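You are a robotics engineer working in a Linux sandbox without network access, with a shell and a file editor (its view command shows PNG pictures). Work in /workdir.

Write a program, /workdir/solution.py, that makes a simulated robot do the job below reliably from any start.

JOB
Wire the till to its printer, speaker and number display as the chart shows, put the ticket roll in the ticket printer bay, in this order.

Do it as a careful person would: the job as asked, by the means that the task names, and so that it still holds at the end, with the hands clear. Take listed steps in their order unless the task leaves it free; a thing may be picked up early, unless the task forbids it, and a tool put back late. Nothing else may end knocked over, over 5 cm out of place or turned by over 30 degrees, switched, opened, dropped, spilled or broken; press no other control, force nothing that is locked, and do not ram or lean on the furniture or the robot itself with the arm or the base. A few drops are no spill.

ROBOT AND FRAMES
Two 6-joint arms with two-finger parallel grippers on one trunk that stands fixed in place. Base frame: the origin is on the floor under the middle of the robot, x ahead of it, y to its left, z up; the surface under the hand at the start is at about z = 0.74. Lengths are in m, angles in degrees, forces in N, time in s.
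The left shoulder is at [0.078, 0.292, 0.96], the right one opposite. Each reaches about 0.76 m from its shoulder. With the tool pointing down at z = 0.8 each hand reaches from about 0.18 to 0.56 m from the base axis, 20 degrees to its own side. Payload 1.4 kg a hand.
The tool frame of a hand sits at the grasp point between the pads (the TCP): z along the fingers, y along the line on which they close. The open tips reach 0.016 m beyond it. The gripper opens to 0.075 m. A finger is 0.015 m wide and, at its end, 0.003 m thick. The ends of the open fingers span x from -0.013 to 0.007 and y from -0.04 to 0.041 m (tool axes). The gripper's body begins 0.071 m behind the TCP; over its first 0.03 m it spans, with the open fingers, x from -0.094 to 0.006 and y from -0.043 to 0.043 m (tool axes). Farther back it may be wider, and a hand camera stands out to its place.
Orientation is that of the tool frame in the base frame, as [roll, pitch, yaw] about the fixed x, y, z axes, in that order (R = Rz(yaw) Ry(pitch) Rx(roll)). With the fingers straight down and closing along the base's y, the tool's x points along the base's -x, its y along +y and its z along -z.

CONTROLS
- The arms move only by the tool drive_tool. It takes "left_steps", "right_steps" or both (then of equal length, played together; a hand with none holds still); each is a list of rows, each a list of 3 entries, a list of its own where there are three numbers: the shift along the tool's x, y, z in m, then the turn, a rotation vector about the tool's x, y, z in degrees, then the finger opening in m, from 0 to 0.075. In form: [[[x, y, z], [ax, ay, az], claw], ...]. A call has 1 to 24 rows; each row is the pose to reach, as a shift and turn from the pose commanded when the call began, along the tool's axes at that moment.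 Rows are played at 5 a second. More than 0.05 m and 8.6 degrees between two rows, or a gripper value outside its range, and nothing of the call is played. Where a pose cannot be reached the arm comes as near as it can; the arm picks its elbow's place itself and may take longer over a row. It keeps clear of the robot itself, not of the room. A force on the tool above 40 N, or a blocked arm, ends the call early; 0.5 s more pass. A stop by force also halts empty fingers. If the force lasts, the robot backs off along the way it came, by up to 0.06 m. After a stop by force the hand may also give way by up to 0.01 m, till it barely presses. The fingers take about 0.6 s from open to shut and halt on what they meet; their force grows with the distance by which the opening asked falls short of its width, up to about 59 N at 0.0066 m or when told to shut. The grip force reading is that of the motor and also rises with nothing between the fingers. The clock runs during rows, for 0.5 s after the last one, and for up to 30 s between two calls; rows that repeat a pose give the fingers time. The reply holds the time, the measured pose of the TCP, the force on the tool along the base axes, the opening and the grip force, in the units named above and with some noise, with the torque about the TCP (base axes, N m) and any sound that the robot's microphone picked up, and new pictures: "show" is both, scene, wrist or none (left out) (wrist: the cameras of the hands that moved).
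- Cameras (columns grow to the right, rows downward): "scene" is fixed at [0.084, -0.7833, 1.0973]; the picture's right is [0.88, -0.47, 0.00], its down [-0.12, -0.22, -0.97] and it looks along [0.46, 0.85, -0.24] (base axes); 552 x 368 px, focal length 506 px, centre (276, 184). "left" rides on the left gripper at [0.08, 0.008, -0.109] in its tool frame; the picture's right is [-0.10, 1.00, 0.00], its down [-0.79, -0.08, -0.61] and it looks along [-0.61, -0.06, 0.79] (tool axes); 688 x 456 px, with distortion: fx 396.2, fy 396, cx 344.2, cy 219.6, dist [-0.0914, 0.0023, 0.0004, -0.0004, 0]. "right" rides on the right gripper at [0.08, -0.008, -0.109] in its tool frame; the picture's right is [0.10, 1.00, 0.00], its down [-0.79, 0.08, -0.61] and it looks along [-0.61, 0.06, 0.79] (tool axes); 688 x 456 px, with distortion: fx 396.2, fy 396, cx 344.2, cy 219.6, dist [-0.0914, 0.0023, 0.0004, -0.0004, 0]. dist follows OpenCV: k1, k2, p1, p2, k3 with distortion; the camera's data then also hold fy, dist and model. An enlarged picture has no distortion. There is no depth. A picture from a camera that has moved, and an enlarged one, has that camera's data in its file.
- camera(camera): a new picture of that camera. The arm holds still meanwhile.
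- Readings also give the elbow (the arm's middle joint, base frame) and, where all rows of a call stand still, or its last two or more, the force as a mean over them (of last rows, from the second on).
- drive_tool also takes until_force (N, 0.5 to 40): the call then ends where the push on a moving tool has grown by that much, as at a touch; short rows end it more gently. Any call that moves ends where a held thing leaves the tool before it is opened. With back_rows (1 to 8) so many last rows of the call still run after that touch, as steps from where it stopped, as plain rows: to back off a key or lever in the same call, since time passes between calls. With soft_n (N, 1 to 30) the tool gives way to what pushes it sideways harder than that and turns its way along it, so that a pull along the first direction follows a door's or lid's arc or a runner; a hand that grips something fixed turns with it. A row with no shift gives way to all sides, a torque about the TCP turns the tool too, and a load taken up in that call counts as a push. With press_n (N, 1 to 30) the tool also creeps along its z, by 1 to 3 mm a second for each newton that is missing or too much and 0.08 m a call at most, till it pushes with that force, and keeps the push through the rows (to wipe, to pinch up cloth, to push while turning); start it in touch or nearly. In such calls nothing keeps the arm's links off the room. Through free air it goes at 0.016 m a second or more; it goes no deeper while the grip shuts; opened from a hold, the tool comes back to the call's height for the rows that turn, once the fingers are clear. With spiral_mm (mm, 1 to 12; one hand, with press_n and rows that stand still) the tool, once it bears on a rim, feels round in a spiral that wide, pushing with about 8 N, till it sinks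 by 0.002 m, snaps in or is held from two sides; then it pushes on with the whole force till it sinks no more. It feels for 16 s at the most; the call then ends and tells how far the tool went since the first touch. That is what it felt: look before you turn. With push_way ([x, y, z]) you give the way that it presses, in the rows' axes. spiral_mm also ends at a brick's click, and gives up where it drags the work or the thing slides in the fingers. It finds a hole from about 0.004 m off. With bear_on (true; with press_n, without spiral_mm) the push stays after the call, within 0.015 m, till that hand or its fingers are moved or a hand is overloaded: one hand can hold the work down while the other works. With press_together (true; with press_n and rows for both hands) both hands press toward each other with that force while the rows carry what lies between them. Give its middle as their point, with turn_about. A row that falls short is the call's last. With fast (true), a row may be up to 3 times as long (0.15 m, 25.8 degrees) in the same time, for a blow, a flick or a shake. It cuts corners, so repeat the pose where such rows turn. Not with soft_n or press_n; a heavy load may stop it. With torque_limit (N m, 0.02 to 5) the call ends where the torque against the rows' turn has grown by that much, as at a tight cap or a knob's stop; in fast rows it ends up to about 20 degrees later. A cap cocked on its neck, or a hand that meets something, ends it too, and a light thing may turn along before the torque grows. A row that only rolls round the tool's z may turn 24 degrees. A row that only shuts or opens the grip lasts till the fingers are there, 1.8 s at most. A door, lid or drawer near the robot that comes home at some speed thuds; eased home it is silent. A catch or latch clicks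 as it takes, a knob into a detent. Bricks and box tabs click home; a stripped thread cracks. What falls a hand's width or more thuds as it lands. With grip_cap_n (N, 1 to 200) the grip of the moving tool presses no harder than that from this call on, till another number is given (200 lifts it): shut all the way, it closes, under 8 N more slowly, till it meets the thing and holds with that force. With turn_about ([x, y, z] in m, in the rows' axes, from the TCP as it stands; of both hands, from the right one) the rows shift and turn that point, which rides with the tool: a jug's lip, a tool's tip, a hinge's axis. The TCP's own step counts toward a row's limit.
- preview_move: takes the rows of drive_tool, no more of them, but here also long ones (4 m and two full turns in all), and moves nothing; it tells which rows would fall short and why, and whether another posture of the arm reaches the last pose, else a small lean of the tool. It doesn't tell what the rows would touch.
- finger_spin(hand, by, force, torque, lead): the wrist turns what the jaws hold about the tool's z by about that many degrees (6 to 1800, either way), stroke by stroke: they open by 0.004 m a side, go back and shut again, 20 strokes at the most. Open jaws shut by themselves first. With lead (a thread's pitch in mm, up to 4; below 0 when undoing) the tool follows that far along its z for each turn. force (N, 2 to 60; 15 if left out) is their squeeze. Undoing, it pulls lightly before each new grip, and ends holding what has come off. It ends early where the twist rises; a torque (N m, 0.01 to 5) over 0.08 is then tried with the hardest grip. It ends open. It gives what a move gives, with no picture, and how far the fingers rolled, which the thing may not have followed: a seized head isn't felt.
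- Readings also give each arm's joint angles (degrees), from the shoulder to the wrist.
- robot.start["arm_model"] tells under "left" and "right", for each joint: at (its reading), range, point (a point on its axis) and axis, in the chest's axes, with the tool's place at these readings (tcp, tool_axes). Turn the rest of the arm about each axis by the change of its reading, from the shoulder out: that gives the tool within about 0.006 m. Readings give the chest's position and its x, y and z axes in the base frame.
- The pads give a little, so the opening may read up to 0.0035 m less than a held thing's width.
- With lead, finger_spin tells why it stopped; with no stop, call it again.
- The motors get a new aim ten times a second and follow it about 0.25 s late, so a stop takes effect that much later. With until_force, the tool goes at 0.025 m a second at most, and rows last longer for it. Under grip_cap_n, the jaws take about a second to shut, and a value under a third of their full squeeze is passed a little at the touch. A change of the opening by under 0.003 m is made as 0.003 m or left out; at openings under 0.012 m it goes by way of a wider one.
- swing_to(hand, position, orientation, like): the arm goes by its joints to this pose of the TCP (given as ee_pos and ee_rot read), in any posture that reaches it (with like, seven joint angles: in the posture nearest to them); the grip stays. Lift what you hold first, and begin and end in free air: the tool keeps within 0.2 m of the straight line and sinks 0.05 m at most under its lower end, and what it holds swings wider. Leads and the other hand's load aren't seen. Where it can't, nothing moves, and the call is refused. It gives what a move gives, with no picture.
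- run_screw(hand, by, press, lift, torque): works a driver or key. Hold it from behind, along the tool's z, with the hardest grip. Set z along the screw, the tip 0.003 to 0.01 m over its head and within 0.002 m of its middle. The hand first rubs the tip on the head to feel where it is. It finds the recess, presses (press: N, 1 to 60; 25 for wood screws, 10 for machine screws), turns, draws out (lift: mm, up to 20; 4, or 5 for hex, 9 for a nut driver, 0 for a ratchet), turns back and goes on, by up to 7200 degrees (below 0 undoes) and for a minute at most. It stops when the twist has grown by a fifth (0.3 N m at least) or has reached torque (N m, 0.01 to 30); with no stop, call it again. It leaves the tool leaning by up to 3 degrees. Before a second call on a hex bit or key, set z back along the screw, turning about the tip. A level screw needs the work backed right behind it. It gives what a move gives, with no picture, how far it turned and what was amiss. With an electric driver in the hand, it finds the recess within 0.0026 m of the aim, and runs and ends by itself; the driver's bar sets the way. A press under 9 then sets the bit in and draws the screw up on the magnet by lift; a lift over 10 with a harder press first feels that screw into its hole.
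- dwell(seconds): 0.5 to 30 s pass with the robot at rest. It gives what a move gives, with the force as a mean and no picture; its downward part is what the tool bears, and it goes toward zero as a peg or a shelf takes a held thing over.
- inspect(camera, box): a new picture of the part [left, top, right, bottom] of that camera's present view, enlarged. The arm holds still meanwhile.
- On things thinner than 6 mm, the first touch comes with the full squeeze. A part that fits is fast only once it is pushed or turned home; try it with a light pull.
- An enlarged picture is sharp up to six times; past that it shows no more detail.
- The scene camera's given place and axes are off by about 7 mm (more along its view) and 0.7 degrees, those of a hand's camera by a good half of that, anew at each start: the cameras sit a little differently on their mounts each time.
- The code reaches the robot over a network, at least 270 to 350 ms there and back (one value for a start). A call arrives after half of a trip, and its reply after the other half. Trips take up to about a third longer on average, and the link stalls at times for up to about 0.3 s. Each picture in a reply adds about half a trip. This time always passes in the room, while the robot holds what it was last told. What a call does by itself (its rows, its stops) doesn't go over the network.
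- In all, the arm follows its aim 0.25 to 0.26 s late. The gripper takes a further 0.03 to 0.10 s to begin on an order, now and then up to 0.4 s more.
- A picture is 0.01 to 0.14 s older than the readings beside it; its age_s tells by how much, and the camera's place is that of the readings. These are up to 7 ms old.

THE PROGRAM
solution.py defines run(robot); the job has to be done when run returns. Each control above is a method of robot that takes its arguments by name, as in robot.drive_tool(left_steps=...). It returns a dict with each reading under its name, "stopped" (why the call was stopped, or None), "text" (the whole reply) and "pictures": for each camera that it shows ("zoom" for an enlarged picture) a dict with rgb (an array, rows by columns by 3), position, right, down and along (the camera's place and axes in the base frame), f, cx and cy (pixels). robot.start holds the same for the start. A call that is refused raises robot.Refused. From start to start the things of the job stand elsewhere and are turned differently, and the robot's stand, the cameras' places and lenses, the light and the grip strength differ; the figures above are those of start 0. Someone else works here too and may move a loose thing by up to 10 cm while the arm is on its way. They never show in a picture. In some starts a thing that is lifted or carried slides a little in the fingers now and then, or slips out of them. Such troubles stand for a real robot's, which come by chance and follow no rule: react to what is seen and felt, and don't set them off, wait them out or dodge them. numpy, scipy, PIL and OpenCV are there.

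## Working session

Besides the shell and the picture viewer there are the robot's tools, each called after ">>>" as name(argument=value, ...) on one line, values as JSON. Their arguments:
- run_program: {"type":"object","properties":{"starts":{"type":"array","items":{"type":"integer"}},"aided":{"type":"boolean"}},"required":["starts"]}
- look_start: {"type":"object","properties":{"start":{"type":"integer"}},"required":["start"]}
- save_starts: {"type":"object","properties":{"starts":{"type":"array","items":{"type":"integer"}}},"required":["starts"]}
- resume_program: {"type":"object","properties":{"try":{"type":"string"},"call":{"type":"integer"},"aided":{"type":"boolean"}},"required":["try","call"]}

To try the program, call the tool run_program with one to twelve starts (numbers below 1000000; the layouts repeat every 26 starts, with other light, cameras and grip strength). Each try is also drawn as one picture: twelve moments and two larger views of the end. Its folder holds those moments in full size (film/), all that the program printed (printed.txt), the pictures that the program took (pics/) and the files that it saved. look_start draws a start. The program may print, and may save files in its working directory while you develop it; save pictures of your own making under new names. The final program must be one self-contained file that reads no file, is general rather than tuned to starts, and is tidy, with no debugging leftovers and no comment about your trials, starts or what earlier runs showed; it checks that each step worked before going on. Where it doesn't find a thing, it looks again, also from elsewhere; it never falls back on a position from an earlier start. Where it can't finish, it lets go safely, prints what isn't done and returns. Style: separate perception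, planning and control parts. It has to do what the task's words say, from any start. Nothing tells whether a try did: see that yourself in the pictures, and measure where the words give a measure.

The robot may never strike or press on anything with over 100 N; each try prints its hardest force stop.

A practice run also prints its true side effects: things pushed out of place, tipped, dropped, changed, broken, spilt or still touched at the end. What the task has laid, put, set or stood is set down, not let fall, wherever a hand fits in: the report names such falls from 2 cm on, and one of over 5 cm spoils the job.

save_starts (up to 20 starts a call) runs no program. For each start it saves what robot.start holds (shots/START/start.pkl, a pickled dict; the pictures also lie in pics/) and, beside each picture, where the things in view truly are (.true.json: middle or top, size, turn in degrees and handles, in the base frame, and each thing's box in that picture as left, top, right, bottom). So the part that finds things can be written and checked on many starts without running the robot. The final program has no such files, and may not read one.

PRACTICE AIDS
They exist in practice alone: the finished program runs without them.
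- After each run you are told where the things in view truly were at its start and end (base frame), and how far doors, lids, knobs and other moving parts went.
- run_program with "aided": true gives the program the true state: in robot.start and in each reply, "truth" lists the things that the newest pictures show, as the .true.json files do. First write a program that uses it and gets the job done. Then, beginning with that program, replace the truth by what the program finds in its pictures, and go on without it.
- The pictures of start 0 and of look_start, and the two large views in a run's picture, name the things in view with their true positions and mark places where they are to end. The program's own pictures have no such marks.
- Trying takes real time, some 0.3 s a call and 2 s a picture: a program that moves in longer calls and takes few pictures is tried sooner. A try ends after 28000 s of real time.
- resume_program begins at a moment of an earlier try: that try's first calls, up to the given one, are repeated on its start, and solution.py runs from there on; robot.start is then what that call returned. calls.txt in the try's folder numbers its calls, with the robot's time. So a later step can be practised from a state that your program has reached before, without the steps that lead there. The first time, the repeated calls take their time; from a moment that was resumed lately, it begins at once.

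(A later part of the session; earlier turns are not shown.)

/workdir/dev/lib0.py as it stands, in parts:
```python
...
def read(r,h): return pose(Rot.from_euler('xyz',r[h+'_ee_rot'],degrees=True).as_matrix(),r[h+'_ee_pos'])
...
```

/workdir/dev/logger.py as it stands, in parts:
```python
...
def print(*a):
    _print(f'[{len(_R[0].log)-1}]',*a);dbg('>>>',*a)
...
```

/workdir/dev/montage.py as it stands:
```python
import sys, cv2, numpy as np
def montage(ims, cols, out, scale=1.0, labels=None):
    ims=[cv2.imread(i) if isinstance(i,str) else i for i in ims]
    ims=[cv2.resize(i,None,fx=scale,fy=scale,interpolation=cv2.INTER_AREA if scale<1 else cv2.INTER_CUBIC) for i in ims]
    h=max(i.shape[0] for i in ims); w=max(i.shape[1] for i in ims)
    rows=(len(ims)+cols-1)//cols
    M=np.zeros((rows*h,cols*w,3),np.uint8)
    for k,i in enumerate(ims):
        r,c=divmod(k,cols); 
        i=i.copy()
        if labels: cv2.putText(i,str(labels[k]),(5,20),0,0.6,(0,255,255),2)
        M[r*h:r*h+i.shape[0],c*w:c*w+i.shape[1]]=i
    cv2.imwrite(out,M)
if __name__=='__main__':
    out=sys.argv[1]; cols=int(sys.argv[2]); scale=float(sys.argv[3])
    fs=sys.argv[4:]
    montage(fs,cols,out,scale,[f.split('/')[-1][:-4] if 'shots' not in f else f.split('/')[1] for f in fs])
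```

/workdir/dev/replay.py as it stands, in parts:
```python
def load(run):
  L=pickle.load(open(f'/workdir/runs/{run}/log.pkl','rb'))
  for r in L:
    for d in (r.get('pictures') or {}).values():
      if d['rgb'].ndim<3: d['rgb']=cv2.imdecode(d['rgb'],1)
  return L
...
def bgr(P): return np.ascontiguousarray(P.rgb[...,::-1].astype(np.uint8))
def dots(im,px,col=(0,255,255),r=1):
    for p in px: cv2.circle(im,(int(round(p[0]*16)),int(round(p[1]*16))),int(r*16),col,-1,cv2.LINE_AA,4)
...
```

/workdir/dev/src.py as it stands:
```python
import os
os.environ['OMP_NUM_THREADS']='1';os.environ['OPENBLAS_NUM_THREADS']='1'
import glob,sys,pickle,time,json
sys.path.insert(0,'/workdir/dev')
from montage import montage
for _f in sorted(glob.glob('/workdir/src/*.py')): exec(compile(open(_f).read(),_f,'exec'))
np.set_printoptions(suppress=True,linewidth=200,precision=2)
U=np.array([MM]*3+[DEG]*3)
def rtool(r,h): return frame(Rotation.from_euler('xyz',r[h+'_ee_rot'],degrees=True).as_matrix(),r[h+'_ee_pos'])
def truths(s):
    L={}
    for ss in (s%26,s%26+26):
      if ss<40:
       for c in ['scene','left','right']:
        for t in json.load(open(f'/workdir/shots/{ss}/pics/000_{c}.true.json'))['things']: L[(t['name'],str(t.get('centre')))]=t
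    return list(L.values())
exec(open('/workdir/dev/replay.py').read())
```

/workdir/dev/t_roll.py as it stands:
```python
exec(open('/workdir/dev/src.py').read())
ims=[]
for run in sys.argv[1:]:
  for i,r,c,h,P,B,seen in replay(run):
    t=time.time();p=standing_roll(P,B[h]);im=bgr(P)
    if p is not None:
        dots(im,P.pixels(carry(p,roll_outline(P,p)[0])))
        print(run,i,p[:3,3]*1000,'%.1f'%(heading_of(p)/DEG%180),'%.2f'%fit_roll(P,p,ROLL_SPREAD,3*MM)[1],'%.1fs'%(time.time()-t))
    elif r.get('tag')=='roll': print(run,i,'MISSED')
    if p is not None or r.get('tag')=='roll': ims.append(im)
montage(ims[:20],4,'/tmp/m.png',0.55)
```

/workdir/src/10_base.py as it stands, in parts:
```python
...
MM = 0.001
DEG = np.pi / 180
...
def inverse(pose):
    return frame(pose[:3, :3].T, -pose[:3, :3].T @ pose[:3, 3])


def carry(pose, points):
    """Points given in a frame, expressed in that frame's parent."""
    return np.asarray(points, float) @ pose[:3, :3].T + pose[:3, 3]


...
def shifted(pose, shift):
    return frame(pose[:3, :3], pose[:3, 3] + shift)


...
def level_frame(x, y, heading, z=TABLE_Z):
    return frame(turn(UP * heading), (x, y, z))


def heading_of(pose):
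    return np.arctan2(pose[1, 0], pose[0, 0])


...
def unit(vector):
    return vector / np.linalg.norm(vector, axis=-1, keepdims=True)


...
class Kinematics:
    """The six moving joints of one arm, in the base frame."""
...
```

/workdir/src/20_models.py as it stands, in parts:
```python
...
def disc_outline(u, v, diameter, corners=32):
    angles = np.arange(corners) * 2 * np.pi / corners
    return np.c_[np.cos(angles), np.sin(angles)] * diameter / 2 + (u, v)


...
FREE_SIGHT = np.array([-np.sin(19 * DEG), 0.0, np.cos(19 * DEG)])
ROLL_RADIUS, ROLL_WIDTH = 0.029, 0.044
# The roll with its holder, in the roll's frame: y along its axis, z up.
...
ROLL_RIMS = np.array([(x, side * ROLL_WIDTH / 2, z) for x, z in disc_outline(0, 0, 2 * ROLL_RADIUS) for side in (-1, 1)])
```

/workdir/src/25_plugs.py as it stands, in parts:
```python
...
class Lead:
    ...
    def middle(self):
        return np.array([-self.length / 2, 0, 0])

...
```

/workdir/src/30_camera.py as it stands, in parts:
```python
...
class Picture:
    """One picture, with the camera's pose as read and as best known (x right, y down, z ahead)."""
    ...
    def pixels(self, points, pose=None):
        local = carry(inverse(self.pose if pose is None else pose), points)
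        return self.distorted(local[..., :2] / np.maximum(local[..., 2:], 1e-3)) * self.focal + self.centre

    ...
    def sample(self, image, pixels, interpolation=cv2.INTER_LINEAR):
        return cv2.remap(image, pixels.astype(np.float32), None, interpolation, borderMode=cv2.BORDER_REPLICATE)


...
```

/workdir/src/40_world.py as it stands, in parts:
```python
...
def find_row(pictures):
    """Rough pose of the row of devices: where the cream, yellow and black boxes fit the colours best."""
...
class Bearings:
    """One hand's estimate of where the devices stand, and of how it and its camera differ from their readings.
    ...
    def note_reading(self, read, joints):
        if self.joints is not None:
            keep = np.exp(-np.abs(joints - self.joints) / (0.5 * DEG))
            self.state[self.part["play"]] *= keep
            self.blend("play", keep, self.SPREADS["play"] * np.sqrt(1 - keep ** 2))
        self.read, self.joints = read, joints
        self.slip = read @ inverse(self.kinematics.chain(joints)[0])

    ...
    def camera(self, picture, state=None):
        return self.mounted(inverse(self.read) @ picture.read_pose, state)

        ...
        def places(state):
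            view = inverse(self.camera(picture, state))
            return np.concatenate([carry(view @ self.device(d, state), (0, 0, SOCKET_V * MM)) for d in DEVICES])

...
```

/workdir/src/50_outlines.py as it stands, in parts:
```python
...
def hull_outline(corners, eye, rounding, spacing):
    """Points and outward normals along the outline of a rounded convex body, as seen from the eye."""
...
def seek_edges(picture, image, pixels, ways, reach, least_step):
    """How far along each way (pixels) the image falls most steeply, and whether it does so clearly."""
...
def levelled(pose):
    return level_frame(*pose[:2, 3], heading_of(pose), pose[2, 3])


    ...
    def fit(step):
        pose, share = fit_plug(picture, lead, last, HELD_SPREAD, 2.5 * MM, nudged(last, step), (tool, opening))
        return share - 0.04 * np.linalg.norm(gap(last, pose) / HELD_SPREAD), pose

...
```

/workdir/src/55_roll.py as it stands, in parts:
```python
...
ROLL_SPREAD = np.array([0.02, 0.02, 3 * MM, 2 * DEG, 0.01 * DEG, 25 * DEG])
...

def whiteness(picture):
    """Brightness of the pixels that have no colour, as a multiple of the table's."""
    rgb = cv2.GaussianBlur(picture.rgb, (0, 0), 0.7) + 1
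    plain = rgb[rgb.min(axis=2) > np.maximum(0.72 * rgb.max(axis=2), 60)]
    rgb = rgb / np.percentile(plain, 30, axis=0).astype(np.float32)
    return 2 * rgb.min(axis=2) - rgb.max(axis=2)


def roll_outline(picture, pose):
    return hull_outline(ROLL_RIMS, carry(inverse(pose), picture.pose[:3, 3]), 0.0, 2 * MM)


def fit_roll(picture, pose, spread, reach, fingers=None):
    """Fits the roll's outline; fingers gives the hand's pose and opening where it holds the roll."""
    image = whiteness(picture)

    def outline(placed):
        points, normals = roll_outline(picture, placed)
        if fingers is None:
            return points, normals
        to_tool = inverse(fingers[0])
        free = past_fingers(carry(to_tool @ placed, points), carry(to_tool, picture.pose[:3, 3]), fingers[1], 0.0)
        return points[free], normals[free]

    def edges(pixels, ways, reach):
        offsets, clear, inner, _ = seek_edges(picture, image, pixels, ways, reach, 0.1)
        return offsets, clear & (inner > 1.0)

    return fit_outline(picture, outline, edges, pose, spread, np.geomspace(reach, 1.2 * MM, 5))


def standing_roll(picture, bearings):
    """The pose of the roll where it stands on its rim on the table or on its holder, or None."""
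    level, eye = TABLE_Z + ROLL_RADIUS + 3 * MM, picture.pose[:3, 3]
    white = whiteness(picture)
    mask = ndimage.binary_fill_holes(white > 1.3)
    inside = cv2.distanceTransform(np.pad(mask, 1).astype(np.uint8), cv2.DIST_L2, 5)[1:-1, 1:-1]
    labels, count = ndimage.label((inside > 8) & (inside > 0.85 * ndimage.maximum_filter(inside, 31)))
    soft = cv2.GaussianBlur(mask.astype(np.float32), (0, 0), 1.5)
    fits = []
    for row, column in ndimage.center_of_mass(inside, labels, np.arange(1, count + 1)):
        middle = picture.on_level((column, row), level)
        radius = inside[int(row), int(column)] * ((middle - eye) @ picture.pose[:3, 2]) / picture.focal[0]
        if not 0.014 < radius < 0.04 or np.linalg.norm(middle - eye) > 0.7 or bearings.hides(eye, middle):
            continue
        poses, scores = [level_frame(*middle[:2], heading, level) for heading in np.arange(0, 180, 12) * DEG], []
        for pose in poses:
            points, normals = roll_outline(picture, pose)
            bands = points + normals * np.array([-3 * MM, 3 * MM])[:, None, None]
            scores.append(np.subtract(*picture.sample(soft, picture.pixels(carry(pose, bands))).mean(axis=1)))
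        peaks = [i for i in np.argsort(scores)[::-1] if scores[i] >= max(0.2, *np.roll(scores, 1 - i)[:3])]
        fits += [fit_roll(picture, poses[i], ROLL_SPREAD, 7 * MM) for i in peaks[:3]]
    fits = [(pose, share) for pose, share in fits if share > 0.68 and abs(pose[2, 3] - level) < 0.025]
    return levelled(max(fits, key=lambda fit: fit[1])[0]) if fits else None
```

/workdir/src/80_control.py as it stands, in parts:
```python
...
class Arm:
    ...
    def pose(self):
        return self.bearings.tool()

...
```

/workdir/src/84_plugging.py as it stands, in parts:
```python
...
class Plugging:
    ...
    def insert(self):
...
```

View /tmp/m.png

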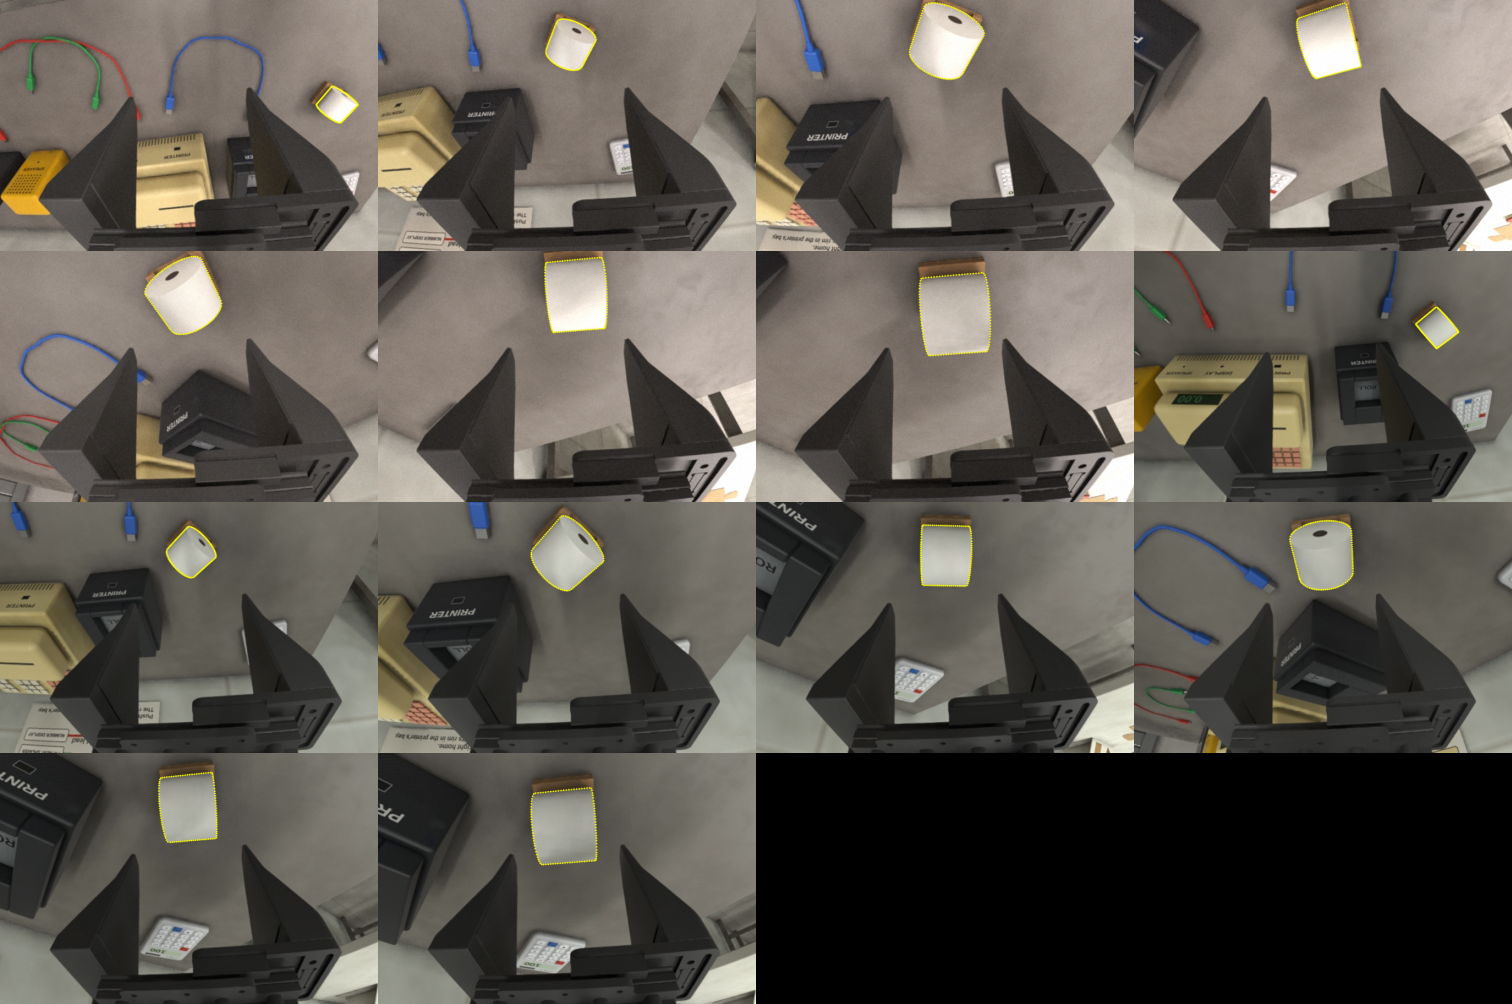

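```bash
cd /workdir; cat > dev/t_roll2.py <<'EOF'
exec(open('/workdir/dev/src.py').read())
ims=[];lab=[]
for s in range(40):
    S=pickle.load(open(f'shots/{s}/start.pkl','rb'))
    row,_=find_row([Picture(d) for d in S['pictures'].values()])
    K=Kinematics(S,'left');B=Bearings(K,row);B.note_reading(rtool(S,'left'),K.home)
    P=Picture(S['pictures']['left']);P.pose=B.camera(P)
    p=standing_roll(P,B)
    T=[t for t in json.load(open(f'shots/{s}/pics/000_left.true.json'))['things'] if t['name']=='ticket roll']
    if p is None:
        print(s,'none',T[0]['box'] if T else '')
        if T: ims.append(bgr(P));lab.append(s)
    else: print(s,(p[:3,3]-(T[0]['centre'] if T else 0))*1000,'%.1f'%((heading_of(p)/DEG-T[0]['yaw'])%180-90) if T else 'FALSE','%.2f'%fit_roll(P,p,ROLL_SPREAD,3*MM)[1])
montage(ims[:20],4,'/tmp/m.png',0.55,lab)
EOF
python dev/t_roll2.py
cat > dev/t_bay.py <<'EOF'
exec(open('/workdir/dev/src.py').read())
ims=[]
for run in ('013_start2','013_start0'):
 for r in load(run):
  if r.get('tag')!='bay': continue
  P=Picture(r['pictures']['left']);P.pose=r['pose'];D=r['printer']
  for z in (0.08,0.105):
    xs=np.arange(0.13,-0.02,-0.0005);ys=np.arange(0.07,-0.07,-0.0005)
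    G=np.stack([*np.meshgrid(xs,ys,indexing='ij'),np.full((len(xs),len(ys)),z)],-1)
    im=np.clip(P.sample(P.rgb,P.pixels(carry(D,G)))[...,::-1]*2.2,0,255).astype(np.uint8).copy()
    for x0,x1,y0,y1 in ((0.018,0.082,-0.025,0.025),(0,0.115,-0.0525,0.0525)):
        cv2.rectangle(im,(int((0.07-y1)/0.0005),int((0.13-x1)/0.0005)),(int((0.07-y0)/0.0005),int((0.13-x0)/0.0005)),(0,255,255),1)
    ims.append(im)
montage(ims[0::2]+ims[1::2],7,'/tmp/m2.png',0.9)
EOF
python dev/t_bay.py
```

```text
0 [ 8.97 -6.25  1.97] -0.4 0.77
1 [-2.17  9.99 11.54] 0.9 0.87
2 [ 0.13 -0.18 -0.62] 1.0 0.79
3 none [548, 44, 631, 131]
4 none [594, 143, 671, 204]
5 none [548, 163, 628, 235]
6 [ 2.37 -4.69  6.59] -4.5 0.81
7 [-4.75  0.78 -3.18] 1.8 0.95
8 [-40.33   0.24 -14.48] 3.9 0.79
9 none [472, 133, 534, 201]
10 [10.4  23.97  6.45] -0.6 0.97
11 none [490, 187, 543, 232]
12 [ -6.83 -16.27   1.04] -1.4 0.88
13 none [485, -38, 585, 36]
14 none [507, 150, 582, 219]
15 none [654, 115, 719, 186]
16 [ -9.49 -14.08  -8.04] 2.5 0.70
17 none [516, 129, 590, 194]
18 [ 9.14  2.34 16.8 ] 0.7 0.94
19 none [496, 66, 576, 136]
20 [-17.72  15.5    0.76] 2.0 0.74
21 [ 10.75 -28.42 -11.18] -1.7 0.78Traceback (most recent call last):
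  File "/workdir/dev/t_roll2.py", line 11, in <module>
    print(s,'none',T[0]['box'] if T else '')
                   ~~~~^^^^^^^
KeyError: 'box'
```

View /tmp/m.png

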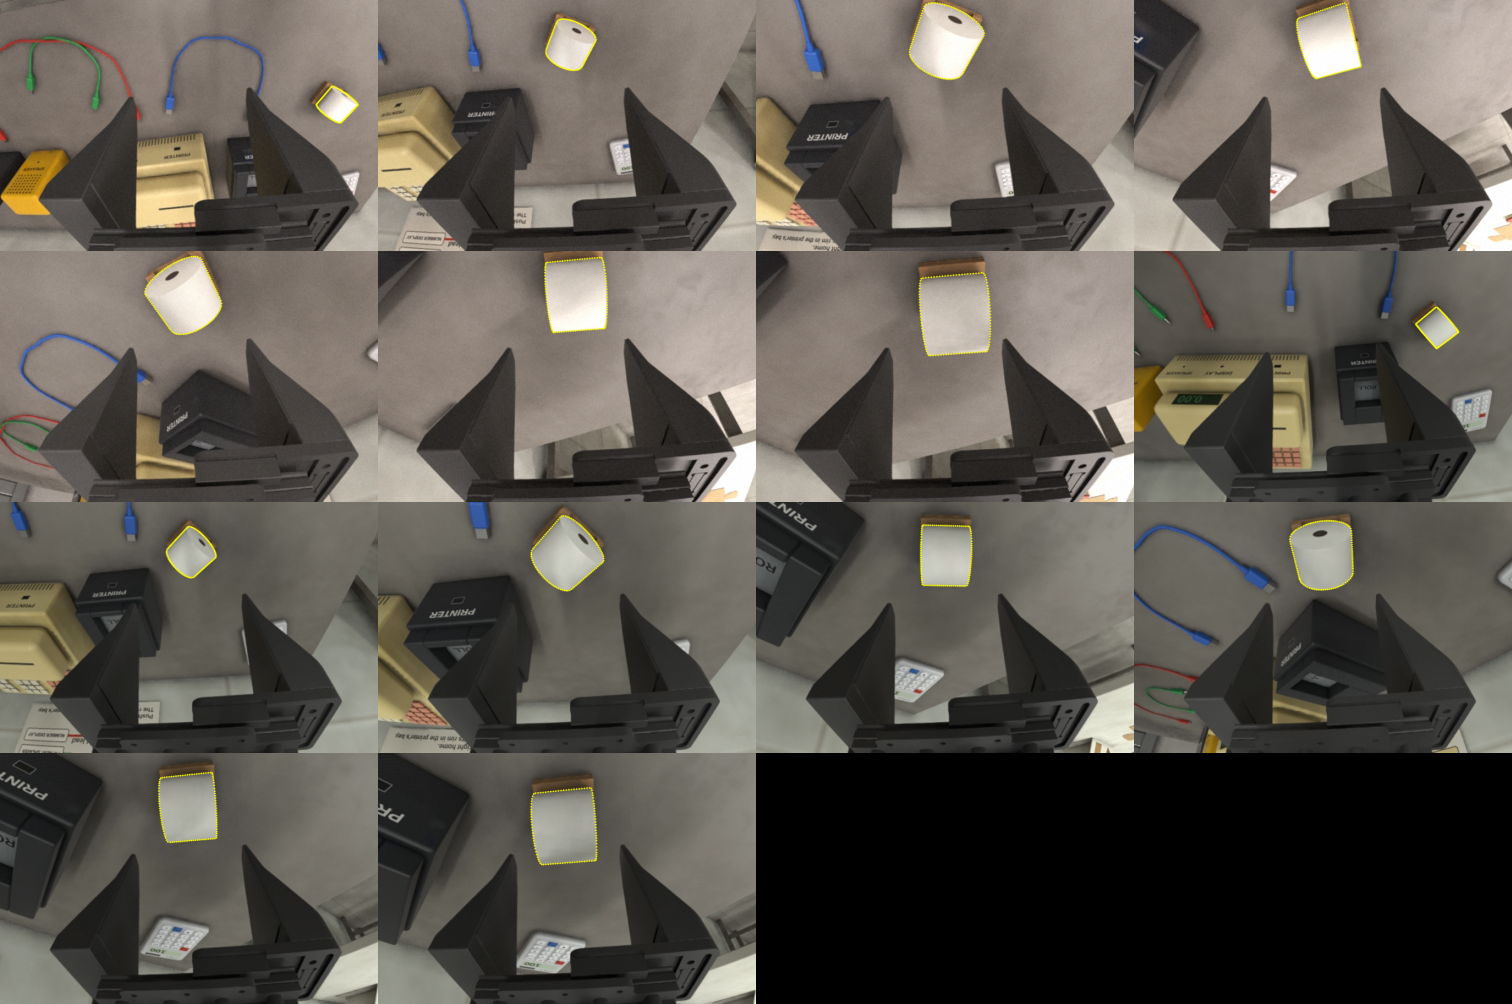

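View /tmp/m2.png

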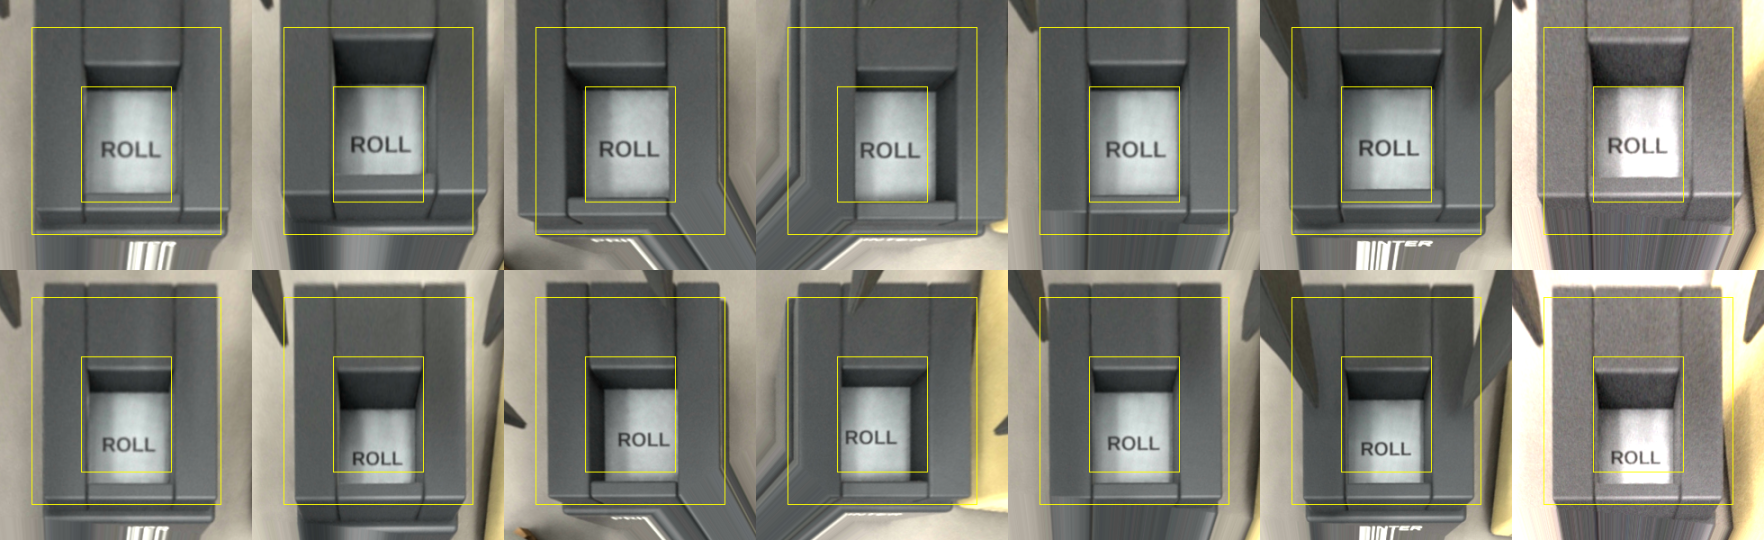

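```bash
cd /workdir; sed -i "s/T\[0\]\['box'\] if T/T[0].get('box') if T/; s/if T: ims.append(bgr(P));lab.append(s)/if T and T[0].get('box'):\n            b=T[0]['box'];c=((b[0]+b[2])\/2,(b[1]+b[3])\/2);W=np.clip(whiteness(P)*100,0,255).astype(np.uint8)\n            ims.append(np.hstack([cv2.getRectSubPix(i,(160,160),c) for i in (bgr(P),cv2.cvtColor(W,8))]));lab.append(s)/; s/montage(ims\[:20\],4,'\/tmp\/m.png',0.55,lab)/montage(ims[:20],4,'\/tmp\/m.png',1.2,lab)/" dev/t_roll2.py; python dev/t_roll2.py | tail -18
```

```text
22 none None
23 none [548, 90, 625, 166]
24 [-1.58 -3.28 -3.76] 1.1 1.00
25 [-30.85   4.71 -15.73] 4.0 1.00
26 [-0.33 12.06  7.29] -0.3 1.00
27 [-18.12   0.39 -12.61] 0.1 1.00
28 [-3.62 -2.73 -0.18] 2.1 0.76
29 none [551, 36, 637, 125]
30 none [551, 111, 632, 178]
31 [25.57  6.43 10.85] -2.5 1.00
32 none [532, 162, 601, 219]
33 [-10.26   5.15  -7.2 ] 1.6 0.97
34 [-35.63  -1.88 -11.96] 3.3 0.78
35 none [457, 143, 515, 208]
36 none [588, -2, 670, 78]
37 [0.25 6.54 3.67] 3.1 1.00
38 none [219, 138, 288, 208]
39 none [465, -39, 568, 38]
```

View /tmp/m.png

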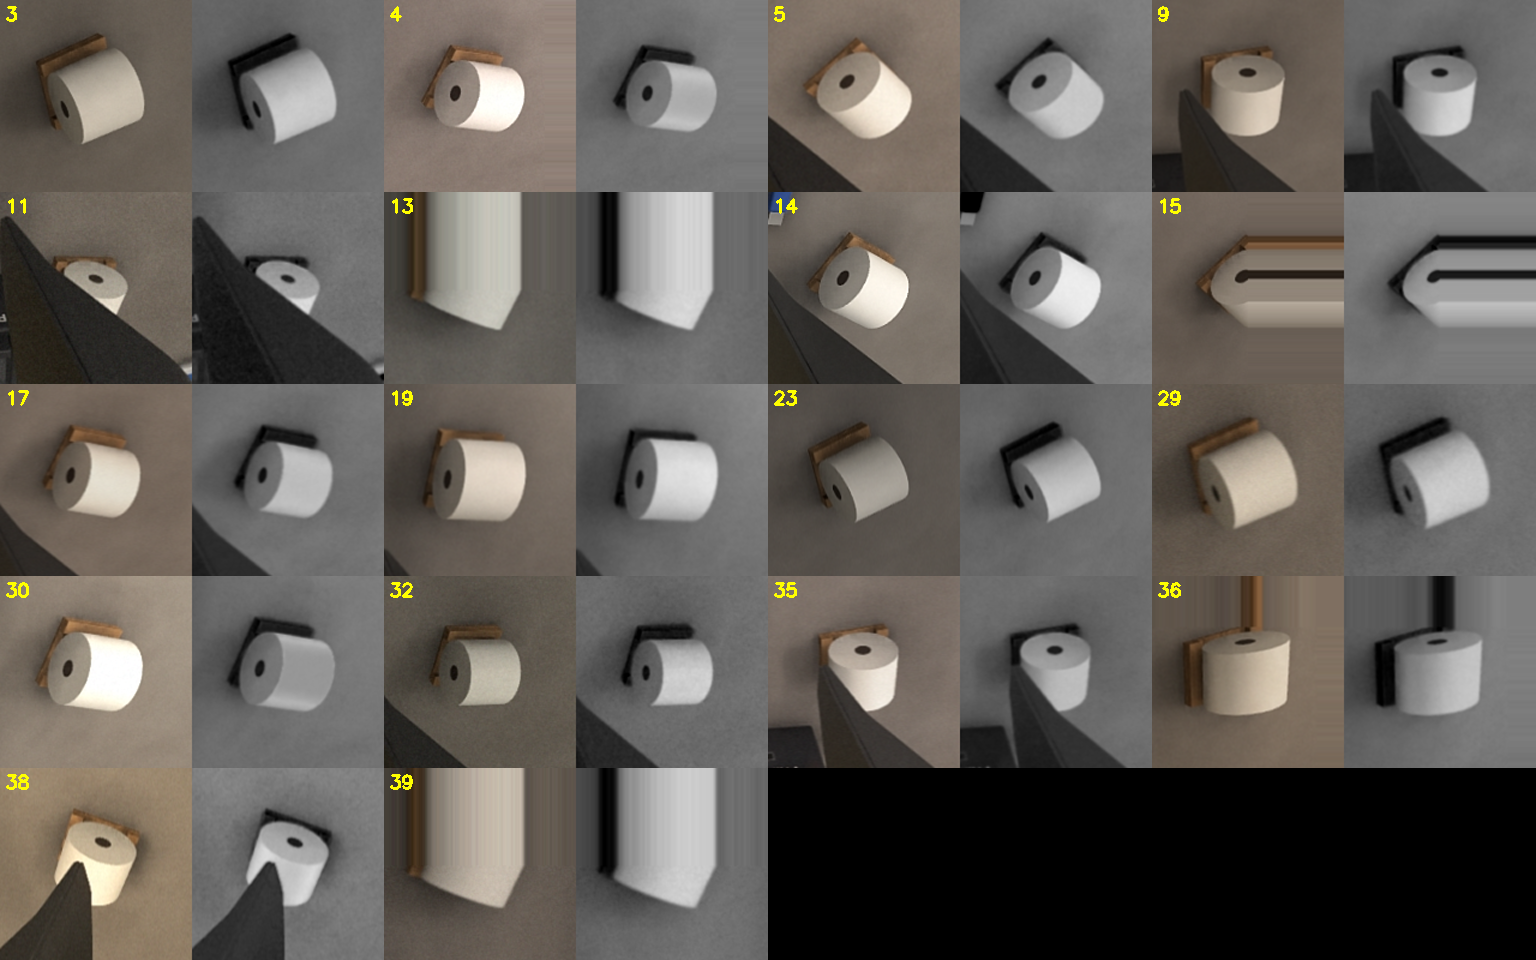

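```bash
cd /workdir; python - <<'EOF'
p='/workdir/src/55_roll.py'; s=open(p).read()
old=s[s.index('def whiteness'):s.index('def fit_roll')]
new='''def whiteness(picture):
    """Each pixel's weakest colour, as a multiple of that of the table, which fills the picture's top."""
    rgb = cv2.GaussianBlur(picture.rgb, (0, 0), 0.7) + 1
    return (rgb / np.median(rgb[:len(rgb) // 3], axis=(0, 1))).min(axis=2)


def roll_outline(picture, pose):
    """Points and normals along the edges of the roll's paper: round the outside and round its core."""
    eye = carry(inverse(pose), picture.pose[:3, 3])
    points, normals = hull_outline(ROLL_RIMS, eye, 0.0, 2 * MM)
    if abs(eye[1]) - ROLL_WIDTH / 2 < 0.3 * np.linalg.norm(eye):
        return points, normals
    ring = np.insert(disc_outline(0, 0, 2, 24), 1, 0, axis=1)
    core = ring * ROLL_CORE + (0, np.sign(eye[1]) * ROLL_WIDTH / 2, 0)
    return np.vstack([points, core]), np.vstack([normals, -ring])


'''
s=s.replace(old,new)
s=s.replace("return offsets, clear & (inner > 1.0)","return offsets, clear & (inner > 0.75)")
old=s[s.index("        poses, scores = [level_frame"):s.index("    fits = [(pose, share)")]
new='''        fits += [fit_roll(picture, level_frame(*middle[:2], heading, level), ROLL_SPREAD, 7 * MM)
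                 for heading in np.arange(0, 180, 20) * DEG]
'''
s=s.replace(old,new)
s=s.replace("    soft = cv2.GaussianBlur(mask.astype(np.float32), (0, 0), 1.5)\n","")
s=s.replace("def fit_roll(picture, pose,","def fit_roll(picture, white, pose,").replace("    image = whiteness(picture)\n\n","").replace("seek_edges(picture, image,","seek_edges(picture, white,").replace("fit_roll(picture, level_frame","fit_roll(picture, white, level_frame")
s=s.replace("white > 1.3","white > 1.25")
open(p,'w').write(s)
p='/workdir/src/20_models.py'; s=open(p).read()
s=s.replace("ROLL_RADIUS, ROLL_WIDTH = 0.029, 0.044","ROLL_RADIUS, ROLL_CORE, ROLL_WIDTH = 0.029, 0.006, 0.044")
open(p,'w').write(s)
EOF
sed -i 's/fit_roll(P,p/fit_roll(P,whiteness(P),p/' dev/t_roll.py dev/t_roll2.py; python dev/t_roll2.py | column -c 200; cp /tmp/m.png /tmp/m2.png; python dev/t_roll.py 013_start0 013_start2
```

```text
013_start0 0 [453.6  458.99 769.38] 63.5 0.81 0.3s
013_start0 12 [437.21 466.06 776.13] 62.8 0.97 0.5s
013_start0 15 [436.15 462.9  774.55] 62.6 0.91 0.6s
013_start0 18 [435.39 465.45 774.7 ] 62.9 1.00 1.3s
013_start0 21 [435.92 463.75 774.84] 62.6 0.92 0.3s
013_start0 24 [434.72 466.42 775.  ] 63.0 0.98 1.0s
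013_start0 27 [434.74 466.1  774.48] 62.9 0.96 1.4s
013_start2 0 [449.2  442.96 770.89] 42.9 0.91 0.5s
013_start2 27 [449.77 443.67 774.79] 42.9 1.00 0.2s
013_start2 30 [450.86 442.16 774.16] 42.4 1.00 1.1s
013_start2 33 [450.13 444.1  774.53] 42.4 0.99 1.3s
013_start2 36 [449.95 441.47 773.96] 42.1 0.90 0.3s
013_start2 39 [449.86 444.78 774.24] 42.4 0.99 0.5s
013_start2 42 [450.4  443.15 773.58] 42.2 1.00 0.5sbash: column: command not found
Exception ignored on flushing sys.stdout:
BrokenPipeError: [Errno 32] Broken pipe
```

View /tmp/m2.png

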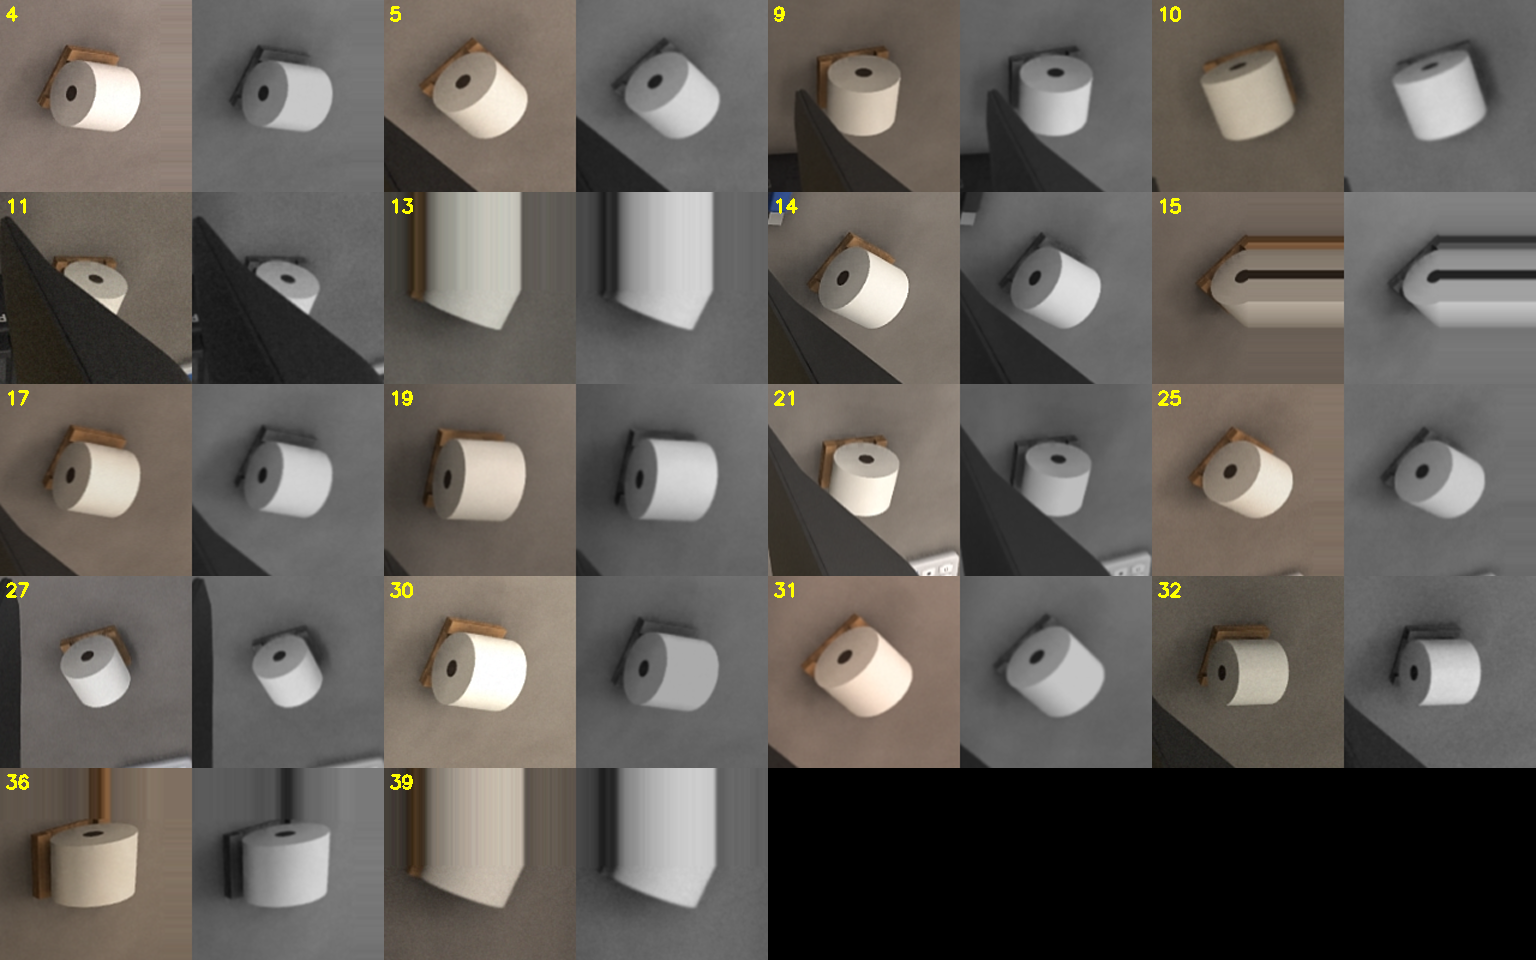

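```bash
cd /workdir; cat > dev/t_roll3.py <<'EOF'
exec(open('/workdir/dev/src.py').read())
ims=[];_f=fit_roll;F=[]
def fit_roll(*a,**k):
    r=_f(*a,**k);F.append(r);return r
for s in (4,5,10,14,17,19,25,27,31,32):
    S=pickle.load(open(f'shots/{s}/start.pkl','rb'));F.clear()
    row,_=find_row([Picture(d) for d in S['pictures'].values()])
    K=Kinematics(S,'left');B=Bearings(K,row);B.note_reading(rtool(S,'left'),K.home)
    P=Picture(S['pictures']['left']);P.pose=B.camera(P)
    standing_roll(P,B)
    T=[t for t in json.load(open(f'shots/{s}/pics/000_left.true.json'))['things'] if t['name']=='ticket roll'][0]
    if not F: print(s,'no candidates');continue
    p,sh=max(F,key=lambda f:f[1]);print(s,len(F),sh,(p[:3,3]-T['centre'])*1000,(heading_of(p)/DEG-T['yaw'])%180-90)
    b=T['box'];c=np.array(((b[0]+b[2])/2,(b[1]+b[3])/2));im=cv2.resize(cv2.getRectSubPix(bgr(P),(120,120),c),None,fx=3,fy=3)
    dots(im,(P.pixels(carry(p,roll_outline(P,p)[0]))-c)*3+179.5,(0,0,255));ims.append(im)
montage(ims,5,'/tmp/m.png',1)
EOF
python dev/t_roll3.py
```

```text
4 18 0.3382352941176471 [245.56  97.21  -0.82] 5.341768070918761
5 9 0.25757575757575757 [49.57 35.49  0.72] -74.97237014083883
10 18 0.6730769230769231 [14.88 24.6   4.87] 1.2052755956789412
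14 27 0.3627450980392157 [210.31 169.65  -2.06] 66.3041238595491
17 18 0.38181818181818183 [-11.    28.08  -4.24] -85.36543869611683
19 9 0.3560606060606061 [ 2.9  12.86  5.01] 4.678856272268476
25 18 0.3888888888888889 [-39.52  -0.69   0.88] -82.64939913851337
27 36 0.4074074074074074 [-22.5    5.72  -1.22] -86.18371158725202
31 9 0.330188679245283 [36.74 20.53  2.26] -79.47413754335548
32 18 0.3333333333333333 [-6.9  13.85 -2.06] 5.282831749279467
```

View /tmp/m.png

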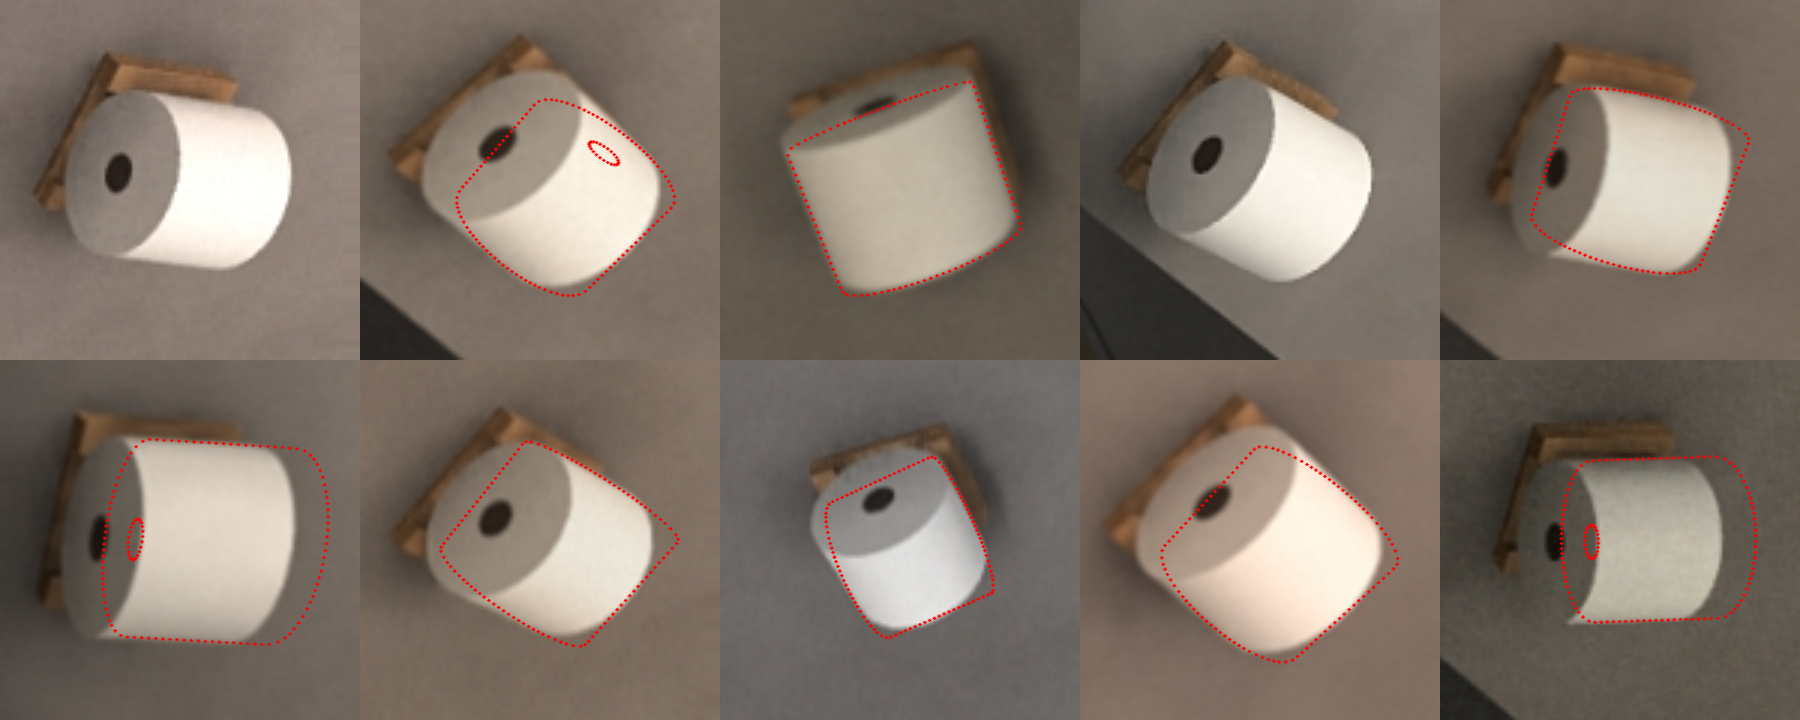

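```bash
cd /workdir; python - <<'EOF'
p='/workdir/src/55_roll.py'; s=open(p).read()
old=s[s.index('def roll_outline'):s.index('def fit_roll')]
new='''def roll_outline(picture, pose):
    """Points and normals along the roll's edges: its outline, and the rim and core of the side that shows."""
    eye = carry(inverse(pose), picture.pose[:3, 3])
    points, normals = hull_outline(ROLL_RIMS, eye, 0.0, 2 * MM)
    if abs(eye[1]) - ROLL_WIDTH / 2 < 0.2 * np.linalg.norm(eye):
        return points, normals
    side = np.array([0, np.sign(eye[1]), 0])
    ring = np.insert(disc_outline(0, 0, 2, 72), 1, 0, axis=1)
    rim, core = ring[ring @ unit(eye * (1, 0, 1)) > 0.35], ring[::4]
    on_side = np.vstack([rim * ROLL_RADIUS, core * ROLL_CORE]) + side * ROLL_WIDTH / 2
    along = np.cross(np.vstack([rim, core]), side)
    across = unit(np.cross(along, on_side - eye))
    across *= -np.sign(np.sum(across * np.vstack([rim, core]), axis=1))[:, None]
    return np.vstack([points, on_side]), np.vstack([normals, across])


def place_roll(picture, white, pose):
    """Shifts the roll on its level to where its edges best meet the picture's. Gives that pose and a score."""
    points, normals = roll_outline(picture, pose)
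    shifts = np.array(list(itertools.product(*[np.arange(-24, 25, 3) * MM] * 2, [0])))
    inner, outer = (picture.sample(white, picture.pixels(carry(pose, points + normals * step) + shifts[:, None]))
                    for step in (-2 * MM, 2 * MM))
    scores = np.clip((inner - outer) / 0.25, -0.5, 1).mean(axis=1)
    return shifted(pose, shifts[scores.argmax()]), scores.max()


'''
s=s.replace(old,new)
old=s[s.index("        fits += [fit_roll"):]
new='''        places = [place_roll(picture, white, level_frame(*middle[:2], heading, level))
                  for heading in np.arange(0, 180, 12) * DEG]
        places.sort(key=lambda place: -place[1])
        fits += [fit_roll(picture, white, pose, ROLL_SPREAD, 4 * MM) for pose, score in places[:3] if score > 0.3]
    fits = [(pose, share) for pose, share in fits if share > 0.58 and abs(pose[2, 3] - level) < 0.025]
    return levelled(max(fits, key=lambda fit: fit[1])[0]) if fits else None
'''
s=s.replace(old,new)
s=s.replace("if not 0.014 < radius < 0.04","if not 0.012 < radius < 0.04")
s=s.replace("inner > 0.75","inner > 0.6")
open(p,'w').write(s)
EOF
python dev/t_roll3.py;cp /tmp/m.png /tmp/m2.png; python dev/t_roll2.py | paste - - ;  python dev/t_roll.py 013_start0 013_start2
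```

```text
4 6 0.9810126582278481 [3.09 6.16 0.07] 1.0368340015234025
5 3 0.9493670886075949 [21.34  6.16 25.33] -2.4778854109209476
10 6 0.9934640522875817 [10.73 23.84  5.61] -0.4824788914845328
14 6 0.9875 [ 2.34 -0.56  2.63] -0.5541213026025105
17 6 0.9375 [-12.06  19.61  -2.53] 0.9930623265633471
19 3 0.9738562091503268 [1.03 0.5  6.11] 3.153546108884683
25 6 0.9871794871794872 [-30.49   5.18 -16.4 ] 4.221295916961708
27 12 0.9487179487179487 [-17.85   0.31 -12.9 ] -0.10028639685860696
31 3 0.9748427672955975 [25.15  5.95 11.32] -1.9727083681835609
32 6 0.8838709677419355 [-8.97 -1.85 -0.27] 0.9913871189176433
0 [10.99 -4.13 -0.62] 0.1 0.94	1 [-1.9  10.33 11.04] -0.1 0.86
2 [ 4.17  2.27 -5.85] -1.1 0.98	3 [-5.26 11.07  3.34] 1.0 0.91
4 [3.09 6.16 0.07] 1.0 0.97	5 none [548, 163, 628, 235]
6 [ 4.45 -5.58  4.42] -4.5 0.82	7 [-3.55  0.64 -4.36] 1.9 0.86
8 [-39.37   1.36 -16.08] 4.3 0.82	9 [-8.38 -6.98 -9.21] -1.9 0.85
10 [10.73 23.84  5.61] -0.5 0.99	11 none [490, 187, 543, 232]
12 [ -6.78 -16.31   0.88] -1.3 0.87	13 none [485, -38, 585, 36]
14 [ 2.34 -0.56  2.63] -0.6 0.99	15 none [654, 115, 719, 186]
16 [-10.59 -15.29  -6.37] 2.8 0.92	17 [-12.06  19.61  -2.53] 1.0 0.93
18 [ 9.94  3.18 15.94] 0.2 0.88	19 [1.03 0.5  6.11] 3.2 0.97
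20 [-12.21  20.2   -4.67] 2.8 0.75	21 [ 10.75 -28.47 -11.22] -2.0 0.75
22 none None	23 [  4.52 -25.07 -11.63] -0.8 0.89
24 [-1.44 -3.25 -3.98] 1.0 0.91	25 [-30.49   5.18 -16.4 ] 4.2 0.99
26 [-0.26 12.11  7.09] -0.7 0.95	27 [-17.85   0.31 -12.9 ] -0.1 0.94
28 [-2.6  -1.84 -1.71] 2.2 0.92	29 [-11.63   4.12   7.7 ] 0.9 0.93
30 [-3.2  -0.31  8.85] 1.1 0.98	31 [25.15  5.95 11.32] -2.0 0.96
32 [-8.97 -1.85 -0.27] 1.0 0.88	33 [-9.47  5.06 -8.09] 1.7 0.98
34 [-33.95   0.42 -15.17] 3.6 0.83	35 [ -3.39  -5.77 -13.89] -2.4 0.70
36 [ 15.17 -24.96 -16.96] -0.5 0.95	37 [0.65 6.51 3.36] 3.1 0.92
38 [-12.94 -18.03  -4.92] -1.0 0.87	39 none [465, -39, 568, 38]
013_start0 0 [453.44 458.8  769.59] 63.4 0.94 0.3s
013_start0 12 [437.18 466.07 776.17] 62.9 0.90 0.4s
013_start0 15 [436.07 462.91 774.66] 62.7 0.90 0.6s
013_start0 18 [435.4  465.46 774.69] 62.9 1.00 1.5s
013_start0 21 [435.88 463.79 774.91] 62.7 0.90 0.3s
013_start0 24 [434.71 466.42 775.  ] 63.0 0.98 1.4s
013_start0 27 [434.73 466.1  774.48] 62.9 0.98 1.3s
013_start2 0 [452.17 444.27 767.15] 40.9 0.98 0.4s
013_start2 3 [451.87 445.99 770.35] 44.9 0.76 0.4s
013_start2 12 [905.95 180.53 775.75] 160.7 0.60 0.5s
013_start2 15 [448.98 442.78 774.57] 42.9 0.89 1.8s
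013_start2 27 [449.49 443.72 775.23] 42.8 0.88 0.3s
013_start2 30 [450.76 442.2  774.3 ] 42.3 0.90 1.1s
013_start2 33 [450.13 444.1  774.53] 42.4 0.99 1.6s
013_start2 36 [449.94 441.48 773.98] 42.1 0.82 0.3s
013_start2 39 [449.86 444.78 774.24] 42.4 0.99 0.6s
013_start2 42 [450.4  443.15 773.58] 42.2 1.00 0.7s
```

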